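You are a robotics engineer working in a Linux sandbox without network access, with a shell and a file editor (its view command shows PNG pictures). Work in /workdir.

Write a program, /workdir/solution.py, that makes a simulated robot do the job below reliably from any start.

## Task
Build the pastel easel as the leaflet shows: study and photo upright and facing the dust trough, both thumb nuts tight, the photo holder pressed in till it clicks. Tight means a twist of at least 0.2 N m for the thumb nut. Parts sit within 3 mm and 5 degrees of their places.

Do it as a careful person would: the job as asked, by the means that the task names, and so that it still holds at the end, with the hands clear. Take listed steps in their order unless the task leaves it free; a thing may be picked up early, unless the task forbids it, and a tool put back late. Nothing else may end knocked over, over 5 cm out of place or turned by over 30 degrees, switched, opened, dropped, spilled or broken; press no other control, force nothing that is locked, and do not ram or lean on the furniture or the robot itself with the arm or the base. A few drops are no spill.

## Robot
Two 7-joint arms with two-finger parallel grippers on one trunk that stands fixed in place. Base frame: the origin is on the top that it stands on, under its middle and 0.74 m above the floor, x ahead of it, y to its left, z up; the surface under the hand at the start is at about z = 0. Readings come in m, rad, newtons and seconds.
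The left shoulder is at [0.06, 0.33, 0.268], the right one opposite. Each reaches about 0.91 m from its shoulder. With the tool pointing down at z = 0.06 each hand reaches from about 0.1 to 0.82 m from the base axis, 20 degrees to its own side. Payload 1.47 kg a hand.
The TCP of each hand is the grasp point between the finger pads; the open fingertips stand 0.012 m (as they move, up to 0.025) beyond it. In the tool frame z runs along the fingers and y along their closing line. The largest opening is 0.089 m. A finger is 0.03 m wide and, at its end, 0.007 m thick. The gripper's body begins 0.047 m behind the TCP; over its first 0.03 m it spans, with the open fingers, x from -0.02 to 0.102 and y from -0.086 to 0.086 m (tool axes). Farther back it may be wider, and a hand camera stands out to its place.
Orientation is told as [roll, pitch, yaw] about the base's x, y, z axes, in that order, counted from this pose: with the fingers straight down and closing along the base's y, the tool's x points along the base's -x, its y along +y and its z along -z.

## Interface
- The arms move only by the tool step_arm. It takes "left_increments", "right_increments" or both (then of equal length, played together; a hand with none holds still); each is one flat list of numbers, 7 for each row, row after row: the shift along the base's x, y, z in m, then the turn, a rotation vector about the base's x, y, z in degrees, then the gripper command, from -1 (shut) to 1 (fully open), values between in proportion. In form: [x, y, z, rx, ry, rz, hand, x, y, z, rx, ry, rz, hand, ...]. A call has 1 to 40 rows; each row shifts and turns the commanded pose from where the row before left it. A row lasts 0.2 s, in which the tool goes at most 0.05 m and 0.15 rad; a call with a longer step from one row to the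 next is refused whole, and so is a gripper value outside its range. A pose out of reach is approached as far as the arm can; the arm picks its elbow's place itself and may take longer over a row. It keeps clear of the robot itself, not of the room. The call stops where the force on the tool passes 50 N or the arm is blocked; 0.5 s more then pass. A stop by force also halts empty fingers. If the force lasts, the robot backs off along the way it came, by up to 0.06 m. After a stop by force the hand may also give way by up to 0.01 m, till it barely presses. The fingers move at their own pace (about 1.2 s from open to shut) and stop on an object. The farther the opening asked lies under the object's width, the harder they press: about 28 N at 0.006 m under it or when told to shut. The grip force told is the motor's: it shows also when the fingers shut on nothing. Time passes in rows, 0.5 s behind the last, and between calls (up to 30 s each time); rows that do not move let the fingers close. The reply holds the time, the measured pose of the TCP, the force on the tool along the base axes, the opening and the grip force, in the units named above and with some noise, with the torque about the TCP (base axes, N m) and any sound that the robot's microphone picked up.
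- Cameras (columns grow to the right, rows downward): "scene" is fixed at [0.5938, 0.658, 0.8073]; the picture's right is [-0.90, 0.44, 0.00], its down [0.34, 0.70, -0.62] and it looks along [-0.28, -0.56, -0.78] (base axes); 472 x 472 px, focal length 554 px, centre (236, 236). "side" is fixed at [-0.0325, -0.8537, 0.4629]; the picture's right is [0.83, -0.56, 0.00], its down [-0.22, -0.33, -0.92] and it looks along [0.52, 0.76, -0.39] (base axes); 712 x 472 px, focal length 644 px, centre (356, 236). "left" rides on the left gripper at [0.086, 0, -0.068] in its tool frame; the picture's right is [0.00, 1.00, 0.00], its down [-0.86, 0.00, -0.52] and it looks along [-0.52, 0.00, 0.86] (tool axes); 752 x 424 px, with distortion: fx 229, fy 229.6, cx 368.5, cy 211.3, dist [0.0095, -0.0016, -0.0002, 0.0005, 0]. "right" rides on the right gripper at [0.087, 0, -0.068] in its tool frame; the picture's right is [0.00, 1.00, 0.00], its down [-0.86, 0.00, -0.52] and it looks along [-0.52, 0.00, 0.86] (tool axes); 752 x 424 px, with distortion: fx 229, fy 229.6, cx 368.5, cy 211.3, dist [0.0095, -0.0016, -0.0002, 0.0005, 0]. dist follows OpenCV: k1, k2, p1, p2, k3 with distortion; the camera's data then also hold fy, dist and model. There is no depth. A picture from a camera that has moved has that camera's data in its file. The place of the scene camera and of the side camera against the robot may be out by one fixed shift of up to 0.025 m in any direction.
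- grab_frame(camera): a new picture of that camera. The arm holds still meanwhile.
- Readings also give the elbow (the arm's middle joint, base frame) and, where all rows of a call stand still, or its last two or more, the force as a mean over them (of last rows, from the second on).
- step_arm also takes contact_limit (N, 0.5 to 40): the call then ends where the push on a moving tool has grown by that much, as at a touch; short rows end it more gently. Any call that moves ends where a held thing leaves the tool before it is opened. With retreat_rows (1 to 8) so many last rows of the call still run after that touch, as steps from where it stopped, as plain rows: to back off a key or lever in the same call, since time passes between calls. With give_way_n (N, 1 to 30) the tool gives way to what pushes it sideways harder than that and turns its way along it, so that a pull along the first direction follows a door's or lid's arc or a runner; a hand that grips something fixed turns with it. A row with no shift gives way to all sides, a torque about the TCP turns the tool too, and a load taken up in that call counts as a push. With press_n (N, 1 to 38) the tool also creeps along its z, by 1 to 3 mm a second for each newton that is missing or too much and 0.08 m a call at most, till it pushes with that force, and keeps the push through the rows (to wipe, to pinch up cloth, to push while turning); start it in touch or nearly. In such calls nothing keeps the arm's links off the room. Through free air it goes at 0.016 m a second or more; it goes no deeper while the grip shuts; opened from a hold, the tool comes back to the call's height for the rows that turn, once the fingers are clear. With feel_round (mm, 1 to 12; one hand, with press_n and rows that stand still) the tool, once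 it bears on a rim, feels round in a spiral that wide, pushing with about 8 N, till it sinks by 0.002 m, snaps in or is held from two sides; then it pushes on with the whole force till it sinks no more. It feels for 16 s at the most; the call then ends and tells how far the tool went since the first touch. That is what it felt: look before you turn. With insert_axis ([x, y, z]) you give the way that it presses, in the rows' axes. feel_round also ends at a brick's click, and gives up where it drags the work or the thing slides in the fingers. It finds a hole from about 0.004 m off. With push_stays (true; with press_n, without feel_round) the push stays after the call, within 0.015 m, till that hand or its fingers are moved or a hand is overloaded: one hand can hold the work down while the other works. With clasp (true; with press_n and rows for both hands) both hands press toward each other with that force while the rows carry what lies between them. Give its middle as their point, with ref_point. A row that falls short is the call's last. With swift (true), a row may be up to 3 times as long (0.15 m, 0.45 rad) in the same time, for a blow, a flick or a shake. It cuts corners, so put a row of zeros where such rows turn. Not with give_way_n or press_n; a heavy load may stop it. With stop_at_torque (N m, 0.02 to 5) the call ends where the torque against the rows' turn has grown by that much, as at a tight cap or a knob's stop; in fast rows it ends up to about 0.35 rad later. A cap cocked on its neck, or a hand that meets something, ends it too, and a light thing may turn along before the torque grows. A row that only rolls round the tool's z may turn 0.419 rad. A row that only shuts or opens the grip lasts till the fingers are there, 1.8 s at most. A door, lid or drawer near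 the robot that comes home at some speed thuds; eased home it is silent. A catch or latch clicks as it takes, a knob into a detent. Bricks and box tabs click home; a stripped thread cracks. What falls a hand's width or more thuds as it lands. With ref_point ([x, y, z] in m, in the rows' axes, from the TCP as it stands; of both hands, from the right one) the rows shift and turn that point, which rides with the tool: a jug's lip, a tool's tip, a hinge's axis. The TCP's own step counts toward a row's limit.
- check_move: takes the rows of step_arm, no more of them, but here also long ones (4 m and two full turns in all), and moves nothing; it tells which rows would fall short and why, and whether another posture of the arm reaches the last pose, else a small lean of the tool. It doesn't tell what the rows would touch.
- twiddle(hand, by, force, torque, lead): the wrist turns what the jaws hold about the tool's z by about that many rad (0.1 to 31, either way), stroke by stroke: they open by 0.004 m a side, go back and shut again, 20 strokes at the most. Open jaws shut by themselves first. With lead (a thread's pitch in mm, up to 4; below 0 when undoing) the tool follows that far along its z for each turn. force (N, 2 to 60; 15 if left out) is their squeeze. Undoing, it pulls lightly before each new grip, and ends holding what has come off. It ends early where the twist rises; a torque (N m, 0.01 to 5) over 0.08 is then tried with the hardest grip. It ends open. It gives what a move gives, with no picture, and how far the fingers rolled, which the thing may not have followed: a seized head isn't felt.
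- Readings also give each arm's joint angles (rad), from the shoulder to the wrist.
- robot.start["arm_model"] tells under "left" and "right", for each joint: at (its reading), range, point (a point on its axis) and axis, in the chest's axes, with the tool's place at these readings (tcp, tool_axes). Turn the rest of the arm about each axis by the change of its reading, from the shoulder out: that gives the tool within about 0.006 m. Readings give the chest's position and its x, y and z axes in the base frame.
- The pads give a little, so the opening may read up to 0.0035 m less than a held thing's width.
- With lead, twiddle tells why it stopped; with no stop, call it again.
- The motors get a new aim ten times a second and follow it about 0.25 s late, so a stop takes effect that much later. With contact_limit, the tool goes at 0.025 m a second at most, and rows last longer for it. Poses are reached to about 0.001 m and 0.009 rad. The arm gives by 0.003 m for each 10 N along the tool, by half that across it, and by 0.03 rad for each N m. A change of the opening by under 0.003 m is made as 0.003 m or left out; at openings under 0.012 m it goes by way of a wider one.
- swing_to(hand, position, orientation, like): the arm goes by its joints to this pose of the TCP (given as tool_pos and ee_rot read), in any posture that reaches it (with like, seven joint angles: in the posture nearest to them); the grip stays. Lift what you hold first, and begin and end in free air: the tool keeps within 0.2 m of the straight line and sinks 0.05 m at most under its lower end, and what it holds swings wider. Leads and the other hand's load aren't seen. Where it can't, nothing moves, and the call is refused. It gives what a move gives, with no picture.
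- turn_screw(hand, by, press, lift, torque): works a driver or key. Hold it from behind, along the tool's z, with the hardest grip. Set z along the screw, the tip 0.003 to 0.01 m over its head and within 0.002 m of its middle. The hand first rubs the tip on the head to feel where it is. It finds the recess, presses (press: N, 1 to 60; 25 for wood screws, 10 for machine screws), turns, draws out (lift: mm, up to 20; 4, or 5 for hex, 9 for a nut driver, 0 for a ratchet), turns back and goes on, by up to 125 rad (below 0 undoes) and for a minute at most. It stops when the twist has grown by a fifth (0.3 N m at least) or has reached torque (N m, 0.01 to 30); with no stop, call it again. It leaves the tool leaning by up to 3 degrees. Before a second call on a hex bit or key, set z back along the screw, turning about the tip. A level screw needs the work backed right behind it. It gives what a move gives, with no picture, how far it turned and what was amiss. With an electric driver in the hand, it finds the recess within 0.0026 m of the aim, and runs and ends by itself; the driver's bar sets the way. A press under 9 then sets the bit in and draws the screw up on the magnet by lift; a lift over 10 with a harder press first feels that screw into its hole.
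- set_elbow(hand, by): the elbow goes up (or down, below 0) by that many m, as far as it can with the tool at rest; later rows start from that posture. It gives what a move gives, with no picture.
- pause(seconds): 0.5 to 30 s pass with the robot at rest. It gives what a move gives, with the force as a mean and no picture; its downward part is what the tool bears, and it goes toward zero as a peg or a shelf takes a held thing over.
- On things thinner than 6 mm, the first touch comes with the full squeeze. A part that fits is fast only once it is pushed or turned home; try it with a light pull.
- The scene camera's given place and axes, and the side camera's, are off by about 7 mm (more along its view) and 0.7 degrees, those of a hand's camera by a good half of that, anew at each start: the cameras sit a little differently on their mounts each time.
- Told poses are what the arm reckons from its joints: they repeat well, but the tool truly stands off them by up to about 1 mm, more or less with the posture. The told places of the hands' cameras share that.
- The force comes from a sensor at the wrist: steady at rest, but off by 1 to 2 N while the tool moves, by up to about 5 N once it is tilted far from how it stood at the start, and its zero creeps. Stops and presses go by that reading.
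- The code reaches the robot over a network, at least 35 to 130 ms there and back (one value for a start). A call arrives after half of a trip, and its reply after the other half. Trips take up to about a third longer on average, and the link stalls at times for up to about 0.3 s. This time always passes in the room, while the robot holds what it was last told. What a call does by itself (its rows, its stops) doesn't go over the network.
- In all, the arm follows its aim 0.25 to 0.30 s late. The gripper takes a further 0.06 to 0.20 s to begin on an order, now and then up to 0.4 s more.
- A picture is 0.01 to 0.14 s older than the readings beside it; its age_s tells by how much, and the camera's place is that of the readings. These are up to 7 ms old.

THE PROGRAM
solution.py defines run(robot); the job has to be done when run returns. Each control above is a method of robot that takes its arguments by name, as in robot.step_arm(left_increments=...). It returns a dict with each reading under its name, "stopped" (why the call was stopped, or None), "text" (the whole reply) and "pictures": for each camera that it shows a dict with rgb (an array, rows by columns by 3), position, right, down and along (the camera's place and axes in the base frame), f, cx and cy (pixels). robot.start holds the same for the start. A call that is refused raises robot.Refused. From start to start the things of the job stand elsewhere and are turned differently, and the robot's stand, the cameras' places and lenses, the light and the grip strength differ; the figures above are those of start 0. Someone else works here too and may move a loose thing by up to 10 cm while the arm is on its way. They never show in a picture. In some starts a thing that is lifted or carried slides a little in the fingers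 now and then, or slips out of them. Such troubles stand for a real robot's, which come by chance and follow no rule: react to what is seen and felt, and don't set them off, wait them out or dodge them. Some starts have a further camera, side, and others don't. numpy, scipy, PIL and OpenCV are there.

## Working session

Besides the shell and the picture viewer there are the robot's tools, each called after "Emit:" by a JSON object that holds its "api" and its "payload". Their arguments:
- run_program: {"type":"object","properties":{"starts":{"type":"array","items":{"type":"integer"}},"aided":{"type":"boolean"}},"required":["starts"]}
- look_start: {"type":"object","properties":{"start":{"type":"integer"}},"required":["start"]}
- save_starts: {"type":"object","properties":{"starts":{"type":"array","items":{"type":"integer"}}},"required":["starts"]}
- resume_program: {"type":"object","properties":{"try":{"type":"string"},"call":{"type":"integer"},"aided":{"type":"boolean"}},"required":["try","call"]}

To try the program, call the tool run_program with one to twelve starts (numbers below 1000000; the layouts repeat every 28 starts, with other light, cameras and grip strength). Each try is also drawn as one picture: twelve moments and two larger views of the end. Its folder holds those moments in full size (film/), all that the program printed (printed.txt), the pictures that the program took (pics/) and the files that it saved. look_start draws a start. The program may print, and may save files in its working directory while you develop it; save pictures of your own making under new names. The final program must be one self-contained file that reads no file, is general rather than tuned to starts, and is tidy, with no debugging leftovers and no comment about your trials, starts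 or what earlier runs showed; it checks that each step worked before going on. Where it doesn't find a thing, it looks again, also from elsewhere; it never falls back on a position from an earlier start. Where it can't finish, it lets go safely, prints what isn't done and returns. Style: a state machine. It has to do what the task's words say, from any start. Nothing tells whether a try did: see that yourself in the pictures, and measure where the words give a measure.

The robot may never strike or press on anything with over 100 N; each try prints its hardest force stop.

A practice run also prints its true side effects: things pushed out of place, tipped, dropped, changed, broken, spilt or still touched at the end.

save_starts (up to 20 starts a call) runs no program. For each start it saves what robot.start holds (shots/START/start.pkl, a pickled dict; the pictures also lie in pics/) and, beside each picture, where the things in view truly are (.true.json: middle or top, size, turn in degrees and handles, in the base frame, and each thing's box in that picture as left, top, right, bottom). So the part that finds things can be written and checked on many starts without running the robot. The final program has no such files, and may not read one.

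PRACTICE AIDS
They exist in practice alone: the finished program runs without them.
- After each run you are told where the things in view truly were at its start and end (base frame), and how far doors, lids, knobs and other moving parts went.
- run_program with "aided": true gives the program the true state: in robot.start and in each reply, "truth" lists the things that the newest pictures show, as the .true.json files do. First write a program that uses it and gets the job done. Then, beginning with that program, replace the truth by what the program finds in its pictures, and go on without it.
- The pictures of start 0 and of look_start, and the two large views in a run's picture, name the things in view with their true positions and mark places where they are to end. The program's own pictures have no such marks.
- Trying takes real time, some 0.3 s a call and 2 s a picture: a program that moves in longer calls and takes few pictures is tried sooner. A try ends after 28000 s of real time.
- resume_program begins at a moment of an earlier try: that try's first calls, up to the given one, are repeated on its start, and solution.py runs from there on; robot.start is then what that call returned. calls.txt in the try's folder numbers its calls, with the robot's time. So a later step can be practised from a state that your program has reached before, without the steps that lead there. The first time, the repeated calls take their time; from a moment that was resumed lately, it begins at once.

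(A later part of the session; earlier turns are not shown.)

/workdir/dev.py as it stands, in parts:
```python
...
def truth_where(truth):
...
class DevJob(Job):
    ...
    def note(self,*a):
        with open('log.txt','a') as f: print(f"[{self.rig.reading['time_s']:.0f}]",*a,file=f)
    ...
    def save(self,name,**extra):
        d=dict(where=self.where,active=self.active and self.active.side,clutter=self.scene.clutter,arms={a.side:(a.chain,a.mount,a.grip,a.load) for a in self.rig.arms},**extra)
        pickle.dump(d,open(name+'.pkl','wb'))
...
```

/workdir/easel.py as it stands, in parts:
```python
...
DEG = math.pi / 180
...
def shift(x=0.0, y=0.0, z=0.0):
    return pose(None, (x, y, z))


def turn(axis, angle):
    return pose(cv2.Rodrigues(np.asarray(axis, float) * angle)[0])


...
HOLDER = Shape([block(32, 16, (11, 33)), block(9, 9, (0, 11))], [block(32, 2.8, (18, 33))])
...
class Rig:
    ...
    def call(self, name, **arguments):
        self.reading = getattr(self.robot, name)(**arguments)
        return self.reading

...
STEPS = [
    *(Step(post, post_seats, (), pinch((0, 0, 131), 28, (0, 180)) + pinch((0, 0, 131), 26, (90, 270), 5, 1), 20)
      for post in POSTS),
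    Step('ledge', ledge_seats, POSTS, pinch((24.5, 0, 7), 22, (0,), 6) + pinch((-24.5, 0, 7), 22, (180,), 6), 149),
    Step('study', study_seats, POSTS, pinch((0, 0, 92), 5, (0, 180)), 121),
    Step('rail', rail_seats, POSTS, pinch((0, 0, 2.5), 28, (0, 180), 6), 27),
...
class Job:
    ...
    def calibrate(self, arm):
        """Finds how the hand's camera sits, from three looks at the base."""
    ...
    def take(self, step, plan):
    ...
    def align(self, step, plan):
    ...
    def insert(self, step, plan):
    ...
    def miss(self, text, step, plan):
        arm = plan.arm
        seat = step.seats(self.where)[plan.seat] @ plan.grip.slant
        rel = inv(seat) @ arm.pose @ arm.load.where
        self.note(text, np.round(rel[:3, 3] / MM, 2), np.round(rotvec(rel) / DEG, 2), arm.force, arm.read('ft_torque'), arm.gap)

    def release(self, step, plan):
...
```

```bash
cd /workdir; cat runs/010_start10/log.txt; grep -v 'sup\|fit' runs/010_start11/log.txt runs/010_start3/log.txt | cut -d: -f2-
```

```text
[20]   fit 1 cal 
      sup 0.91 n 756.0 off [ 0.96  0.24 -0.03 -0.   -0.03  0.19] sd [0.24 0.24 0.3  0.05 0.04 0.57]
[20] plan post 1 0.53 left 0 1 8
[26]   fit 2 post 1 
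      sup 0.86 n 202.0 off [ 0.67 -0.3  -0.07  0.07  0.29  0.87] sd [0.53 0.32 0.57 0.11 0.37 0.69]
[33] down None [0.2 0.  0. ]
[34] shut 0.0281 [ 0.1 -0.2  0. ] 28.1
[35] lift None 0.0281 [ 0.2 -0.1 -0.9]
[43]   fit 3 base post 1 
      sup 0.86 n 156.0 off [-0.31  0.72 -0.51  0.    0.01 -0.07] sd [0.13 0.21 0.39 0.05 0.05 0.11] 
      sup 0.89 n 85.0 off [ 0.38  0.34  0.05 -0.02  0.69  0.06] sd [0.45 0.07 0.36 0.08 0.15 0.36]
[45]   fit 4 base post 1 
      sup 0.83 n 153.0 off [-0.12  0.01 -0.02  0.   -0.01  0.02] sd [0.12 0.21 0.35 0.05 0.05 0.1 ] 
      sup 0.88 n 84.0 off [-0.39 -0.13 -0.09 -0.02 -0.   -0.02] sd [0.45 0.08 0.37 0.08 0.15 0.36]
[46] aim [-0.48 -0.62 23.37] [-0.47  0.03  0.03] [ 0.2  0.  -0.8] [0.   0.03 0.02] 0.0281
[48] None [-0.23 -0.62 15.07] [-0.35  0.03  0.03] [-0.1  0.1 -0.9] [-0.01  0.02  0.01] 0.0281
[49] None [ 0.02 -0.44  2.57] [-0.35  0.03  0.03] [-0.1 -0.3 -0.8] [0.02 0.   0.02] 0.0281
[51] None [-0.66 -0.44  1.07] [-0.35 -0.15  0.03] [-1.   1.2  2.6] [0.11 0.15 0.03] 0.0281
[54] up None
[54]   fit 5 post 1 
      sup 0.87 n 101.0 off [ 0.32 -0.21  0.15 -0.12  0.29  0.13] sd [0.55 0.19 0.67 0.14 0.45 0.77]
[54] plan post 2 2.01 left 0 0 8
[62]   fit 6 post 2 
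      sup 0.87 n 205.0 off [ 1.15 -0.32  0.06 -0.1  -0.42  0.38] sd [0.53 0.31 0.54 0.1  0.36 0.61]
[68] down None [ 0.  -0.2  0. ]
[69] shut 0.0281 [ 0.2  0.2 -0.1] 27.3
[71] lift None 0.0281 [ 0.1 -0.1 -0.9]
[77]   fit 7 base post 2 
      sup 0.84 n 166.0 off [ 0.49 -1.38  0.28  0.   -0.01  0.03] sd [0.14 0.2  0.38 0.05 0.05 0.1 ] 
      sup 0.83 n 84.0 off [-0.82 -0.17 -0.99  0.06  0.3  -0.1 ] sd [0.56 0.09 0.46 0.09 0.18 0.36]
[78]   fit 8 base post 2 
      sup 0.82 n 163.0 off [ 0.2  -0.21 -0.2   0.   -0.01 -0.09] sd [0.13 0.19 0.35 0.05 0.05 0.1 ] 
      sup 0.81 n 84.0 off [-0.03 -0.13  0.06 -0.02 -0.02 -0.06] sd [0.53 0.09 0.41 0.09 0.17 0.36]
[80] aim [ 0.96  0.13 22.85] [ 0.18 -0.19 -0.13] [ 0.   0.3 -0.6] [-0.04  0.    0.01] 0.0281
[82] None [ 0.37 -0.21 14.74] [-0.05  0.04 -0.13] [-0.8 -0.3 -0.5] [-0.03  0.11  0.03] 0.0281
[83] None [ 0.98 -0.06  2.75] [ 0.01 -0.19 -0.13] [ 0.  -0.1 -1. ] [-0.04  0.06  0.01] 0.0281
[85] stopped in row 5 (left hand): the force on the tool changed by as much as was asked; the commanded pose now lies on the row's line, as far along as the tool got [0.93 0.08 1.64] [ 0.12 -0.07 -0.19] [0.  0.2 0.3] [0.02 0.06 0.01] 0.0281
[88] up None
[88]   fit 9 post 2 
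      sup 0.82 n 108.0 off [ 0.48  0.28  0.43  0.07  0.36 -0.13] sd [0.49 0.18 0.66 0.14 0.4  0.75]
[19] plan post 1 0.16 left 0 1 6
[32] down None [0.  0.  0.1]
[33] shut 0.0281 [-0.1 -0.1  0.3] 27.7
[35] lift None 0.0281 [ 0.  -0.1 -0.8]
[44] aim [-0.28  0.7  23.52] [0.08 0.09 0.28] [ 0.  -0.1 -0.7] [ 0.02  0.01 -0.01] 0.0281
[46] None [ 0.06  0.02 15.22] [0.08 0.09 0.28] [-0.1  0.  -0.7] [ 0.01  0.   -0.01] 0.0281
[48] None [-0.36  0.16  3.52] [-0.03 -0.02  0.28] [-0.7  0.2 -0.7] [0.02 0.02 0.  ] 0.0281
[50] stopped in row 6 (left hand): the force on the tool changed by as much as was asked; the commanded pose now lies on the row's line, as far along as the tool got [-0.79 -0.04  0.92] [-0.15  0.2   0.28] [-0.1  0.6  0.3] [ 0.11 -0.02  0.01] 0.0281
[54] up None
[54] plan post 2 0.16 left 1 0 6
[66] down None [-0.1  0.   0.1]
[68] shut 0.0281 [-0.2  0.1  0.4] 27.8
[69] lift None 0.0281 [ 0.   0.  -0.9]
[78] aim [-0.54  0.41 23.09] [ 0.29  0.23 -0.12] [-0.1  0.3 -0.5] [-0.04 -0.01  0.  ] 0.0281
[80] None [-0.54  0.52 15.29] [ 0.29  0.23 -0.12] [-0.1 -0.4 -0.7] [-0.03 -0.01  0.  ] 0.0281
[82] None [-0.25  0.73  3.29] [ 0.29  0.23 -0.12] [-0.1 -0.3 -0.6] [-0.02 -0.01  0.  ] 0.0281
[84] stopped in row 6 (left hand): the force on the tool changed by as much as was asked; the commanded pose now lies on the row's line, as far along as the tool got [-0.34  0.43  0.69] [ 0.29  0.23 -0.12] [-0.2  0.1  0.7] [ 0.01 -0.03  0.  ] 0.0281
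[87] up None
[19] plan post 1 0.19 left 0 1 8
[33] down None [0.1 0.1 0. ]
[34] shut 0.0279 [0.1 0.2 0.1] 27.7
[36] lift None 0.0279 [ 0.1  0.2 -1. ]
[46] aim [ 1.39  0.66 23.23] [ 0.33 -0.42  0.1 ] [ 0.1  0.3 -0.8] [-0.04  0.02  0.01] 0.0279
[48] None [ 0.01  0.6  15.32] [ 0.33 -0.13  0.1 ] [ 1.   0.  -0.2] [ 0.03 -0.12 -0.01] 0.0279
[50] None [1.32 0.23 3.03] [-0.07 -0.53 -0.02] [ 1.1 -0.2 -0.4] [-0.01 -0.08  0.01] 0.0279
[51] stopped in row 5 (left hand): the force on the tool changed by as much as was asked; the commanded pose now lies on the row's line, as far along as the tool got [1.53 0.78 2.13] [ 0.16 -0.53  0.1 ] [0.3 0.  0.2] [-0.07  0.03 -0.01] 0.0279
[55] up None
[55] plan post 2 1.92 left 1 0 8
[68] down None [0.  0.3 0.1]
[69] shut 0.0279 [0.  0.1 0.4] 28.1
[71] lift None 0.0279 [ 0.2  0.1 -0.8]
[80] aim [-0.61  1.01 23.32] [ 0.24  0.21 -0.03] [ 0.1  0.1 -0.7] [-0.01  0.01  0.01] 0.0279
[82] None [-0.76  0.59 15.02] [ 0.24  0.21 -0.03] [ 0.   0.1 -0.7] [-0.07  0.    0.  ] 0.0279
[84] None [-0.73  0.29  3.62] [ 0.24  0.21 -0.03] [-0.1  0.  -0.7] [-0.05  0.    0.01] 0.0279
[86] stopped in row 6 (left hand): the force on the tool changed by as much as was asked; the commanded pose now lies on the row's line, as far along as the tool got [-0.21  0.49 -0.19] [ 0.12  0.04 -0.03] [-0.5 -0.4  0.4] [-0.09  0.04 -0.01] 0.0279
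[89] up None
```

View /workdir/runs/010_start10/fits/003.jpg

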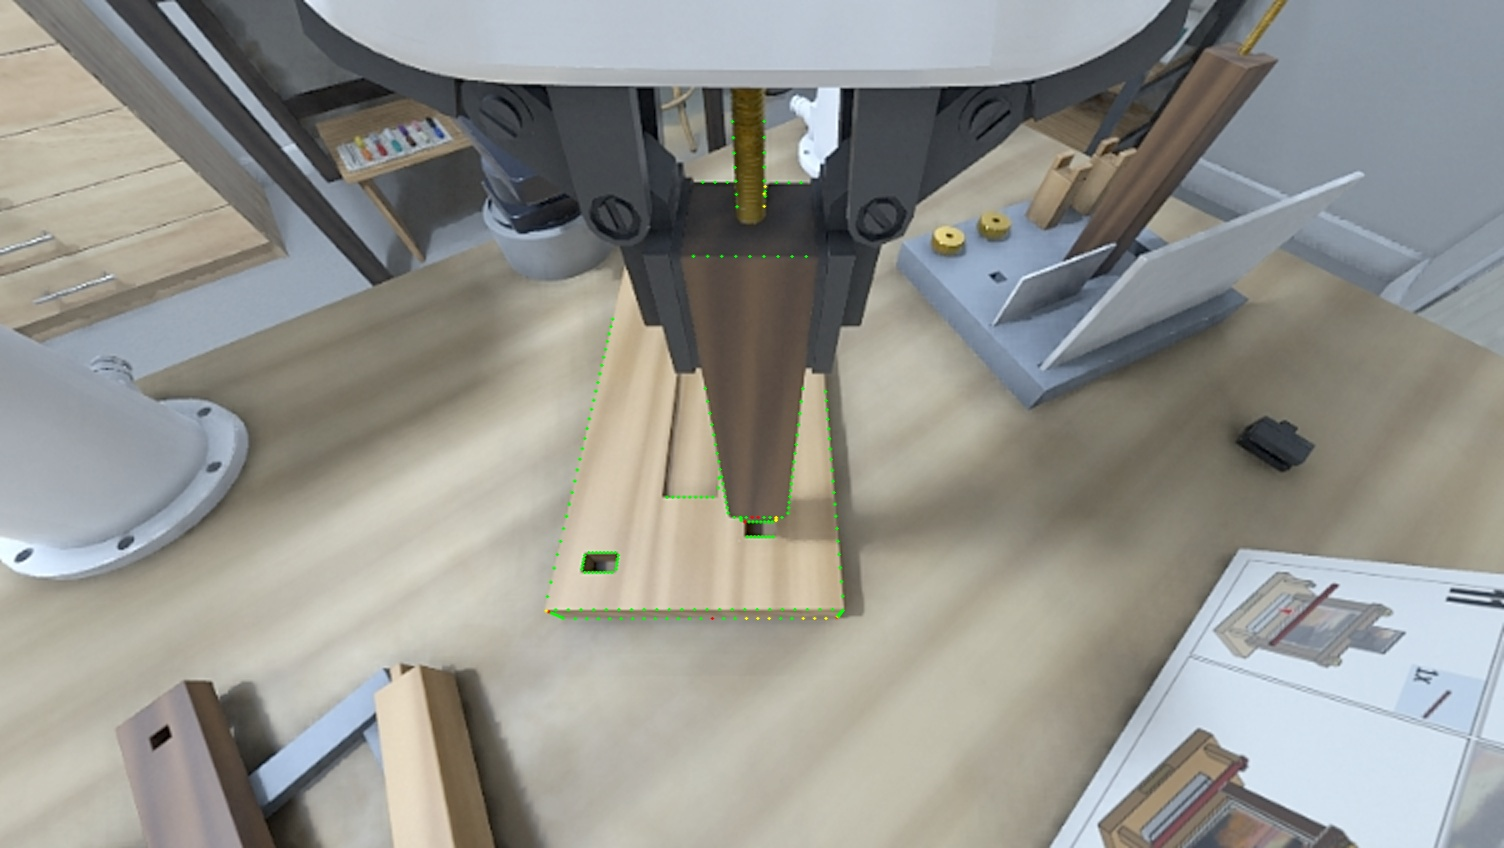

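```bash
cd /workdir; cat > solution.py <<'E'
import sys,traceback
sys.path.insert(0,'/workdir')
from dev import *
def run(robot):
    job=DevJob(robot); rig=job.rig
    job.where.update(truth_where(robot.start['truth']))
    job.where['holder']=job.where['holder']@turn(X,90*DEG)@shift(*-HOLDER.middle)
    job.active=rig.left
    job.calibrate(rig.right)
    job.calibrate(rig.left)
    for i,step in enumerate(STEPS[:7]):
        job.save(f'state{i}'); job.note('=== step',i,step.part)
        plan=job.plan(step); arm=plan.arm
        job.take(step,plan); job.align(step,plan); job.save(f'aligned{i}',plan=(arm.side,plan.grip,plan.seat)); job.insert(step,plan)
        if step.part.startswith('nut'):
            for k in range(4):
                r=rig.call('twiddle',hand=arm.side,by=31,force=15,torque=0.3,lead=1.0)
                job.note(r['stopped'],r['text']); job.miss('tw',step,plan)
                if r['stopped']: break
        job.release(step,plan)
    job.save('state7')
E
```

```text
(no output)
```

Emit:
{"api": "run_program", "payload": {"starts": [10,11,18], "aided": true}}

```text
start 10: the program ran to its end; ended at 356 s after 191 calls; force stops 0; side effects: none; picture: runs/011_start10/film.png
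truly, at the start (base frame, m): easel base middle [0.244, 0.012, 0.015], turned -38.0 degrees; grooved post middle [0.348, 0.393, 0.104], turned -103.0 degrees; hand rest fork middle [0.285, 0.408, 0.046], turned -103.0 degrees; grooved post middle [0.335, 0.335, 0.104], turned 77.0 degrees; hand rest fork middle [0.274, 0.359, 0.046], turned -103.0 degrees; mounted sunset study middle [0.401, 0.305, 0.066], turned -103.0 degrees; ledge rail middle [0.387, -0.217, 0.026], turned -3.0 degrees; top rail middle [0.356, -0.293, 0.019], turned 9.0 degrees; small photo card middle [0.339, 0.259, 0.044], turned -103.0 degrees; dust trough middle [0.365, -0.352, 0.023], turned 9.0 degrees; red hand rest stick middle [0.373, -0.408, 0.018], turned 9.0 degrees; thumb nut middle [0.257, 0.306, 0.033], turned -103.0 degrees; thumb nut middle [0.246, 0.257, 0.033], turned -103.0 degrees; photo holder middle [0.515, 0.308, 0.008], turned 2.0 degrees; grey parts stand middle [0.327, 0.321, 0.017], turned -103.0 degrees; easel leaflet middle [0.641, 0.004, 0.133], turned -87.0 degrees
truly, at the end (base frame, m): easel base middle [0.21, 0.065, 0.015], turned -25.0 degrees; grooved post middle [0.317, 0.052, 0.108], turned 155.0 degrees; hand rest fork middle [0.285, 0.408, 0.046], turned -103.0 degrees; grooved post middle [0.132, 0.14, 0.108], turned -28.0 degrees; hand rest fork middle [0.274, 0.359, 0.046], turned -103.0 degrees; mounted sunset study middle [0.281, 0.147, 0.024], turned -24.0 degrees; ledge rail middle [0.225, 0.095, 0.044], turned -25.0 degrees; top rail middle [0.261, 0.028, 0.037], turned -23.0 degrees; small photo card middle [0.339, 0.259, 0.044], turned -103.0 degrees; dust trough middle [0.365, -0.352, 0.023], turned 9.0 degrees; red hand rest stick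 middle [0.373, -0.408, 0.018], turned 9.0 degrees; thumb nut middle [0.31, -0.035, 0.037], turned 37.0 degrees; thumb nut middle [0.186, 0.106, 0.065], turned 172.0 degrees; photo holder middle [0.515, 0.308, 0.008], turned 2.0 degrees; small yellow bottle middle [0.3, -0.52, 0.056], turned -75.0 degrees; small teal bottle middle [0.38, -0.52, 0.056], turned -105.0 degrees

start 11: the program ran to its end; ended at 490 s after 190 calls; force stops 0; side effects: none; picture: runs/011_start11/film.png
truly, at the start (base frame, m): easel base middle [0.232, -0.045, 0.015], turned -3.0 degrees; grooved post middle [0.392, 0.293, 0.104], turned -72.0 degrees; hand rest fork middle [0.33, 0.273, 0.046], turned -72.0 degrees; grooved post middle [0.41, 0.235, 0.104], turned 108.0 degrees; hand rest fork middle [0.345, 0.225, 0.046], turned -72.0 degrees; mounted sunset study middle [0.482, 0.243, 0.066], turned -72.0 degrees; ledge rail middle [0.412, -0.233, 0.026], turned -28.0 degrees; top rail middle [0.385, -0.283, 0.019], turned -28.0 degrees; small photo card middle [0.452, 0.172, 0.044], turned -72.0 degrees; dust trough middle [0.357, -0.336, 0.023], turned -28.0 degrees; red hand rest stick middle [0.33, -0.386, 0.018], turned -28.0 degrees; thumb nut middle [0.357, 0.171, 0.033], turned -72.0 degrees; thumb nut middle [0.373, 0.124, 0.033], turned -72.0 degrees; photo holder middle [0.234, 0.219, 0.008], turned -27.0 degrees; grey batten rest middle [0.372, -0.308, 0.009], turned -118.0 degrees; grey parts stand middle [0.41, 0.22, 0.017], turned -72.0 degrees
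truly, at the end (base frame, m): easel base middle [0.232, -0.045, 0.015], turned -3.0 degrees; grooved post middle [0.336, -0.015, 0.108], turned 177.0 degrees; hand rest fork middle [0.33, 0.273, 0.046], turned -72.0 degrees; grooved post middle [0.133, -0.007, 0.108], turned -2.0 degrees; hand rest fork middle [0.346, 0.225, 0.046], turned -72.0 degrees; mounted sunset study middle [0.235, -0.011, 0.118], turned -2.0 degrees; ledge rail middle [0.234, -0.011, 0.044], turned -3.0 degrees; top rail middle [0.217, -0.066, 0.185], turned -35.0 degrees; small photo card middle [0.452, 0.172, 0.044], turned -72.0 degrees; dust trough middle [0.357, -0.336, 0.023], turned -28.0 degrees; red hand rest stick middle [0.33, -0.386, 0.018], turned -28.0 degrees; thumb nut middle [0.372, 0.014, 0.037], turned -163.0 degrees; thumb nut middle [0.134, -0.008, 0.201], turned -153.0 degrees; small yellow bottle middle [0.3, -0.62, 0.056], turned -75.0 degrees; small teal bottle middle [0.38, -0.62, 0.056], turned -105.0 degrees; red spray head middle [0.3, -0.695, 0.008], turned -90.0 degrees

start 18: the program ran to its end; ended at 608 s after 186 calls; force stops 0; side effects: none; picture: runs/011_start18/film.png
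truly, at the start (base frame, m): easel base middle [0.176, 0.05, 0.015], turned 85.0 degrees; grooved post middle [0.374, 0.436, 0.104], turned -97.0 degrees; hand rest fork middle [0.31, 0.444, 0.046], turned -97.0 degrees; grooved post middle [0.367, 0.376, 0.104], turned 83.0 degrees; hand rest fork middle [0.303, 0.394, 0.046], turned -97.0 degrees; mounted sunset study middle [0.435, 0.352, 0.066], turned -97.0 degrees; ledge rail middle [0.413, -0.068, 0.017], turned 76.0 degrees; top rail middle [0.36, -0.214, 0.019], turned -15.0 degrees; small photo card middle [0.378, 0.301, 0.044], turned -97.0 degrees; dust trough middle [0.345, -0.272, 0.023], turned -15.0 degrees; red hand rest stick middle [0.33, -0.327, 0.018], turned -15.0 degrees; thumb nut middle [0.292, 0.34, 0.033], turned -97.0 degrees; thumb nut middle [0.285, 0.291, 0.033], turned -97.0 degrees; photo holder middle [0.171, 0.394, 0.008], turned -164.0 degrees; grey parts stand middle [0.36, 0.362, 0.017], turned -97.0 degrees; easel leaflet middle [0.599, 0.063, 0.133], turned -89.0 degrees
truly, at the end (base frame, m): easel base middle [0.176, 0.05, 0.015], turned 85.0 degrees; grooved post middle [0.151, 0.155, 0.108], turned -98.0 degrees; hand rest fork middle [0.31, 0.444, 0.046], turned -97.0 degrees; grooved post middle [0.131, -0.048, 0.108], turned 82.0 degrees; hand rest fork middle [0.303, 0.394, 0.046], turned -97.0 degrees; mounted sunset study middle [0.141, 0.053, 0.118], turned 85.0 degrees; ledge rail middle [0.141, 0.054, 0.044], turned -95.0 degrees; top rail middle [0.141, 0.054, 0.187], turned -95.0 degrees; small photo card middle [0.377, 0.301, 0.044], turned -97.0 degrees; dust trough middle [0.345, -0.272, 0.023], turned -15.0 degrees; red hand rest stick middle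 [0.33, -0.327, 0.018], turned -15.0 degrees; thumb nut middle [0.132, -0.048, 0.201], turned 147.0 degrees; thumb nut middle [0.151, 0.155, 0.201], turned 114.0 degrees; photo holder middle [0.171, 0.394, 0.008], turned -164.0 degrees; small yellow bottle middle [0.25, -0.47, 0.056], turned -75.0 degrees; small teal bottle middle [0.33, -0.47, 0.056], turned -105.0 degrees
```

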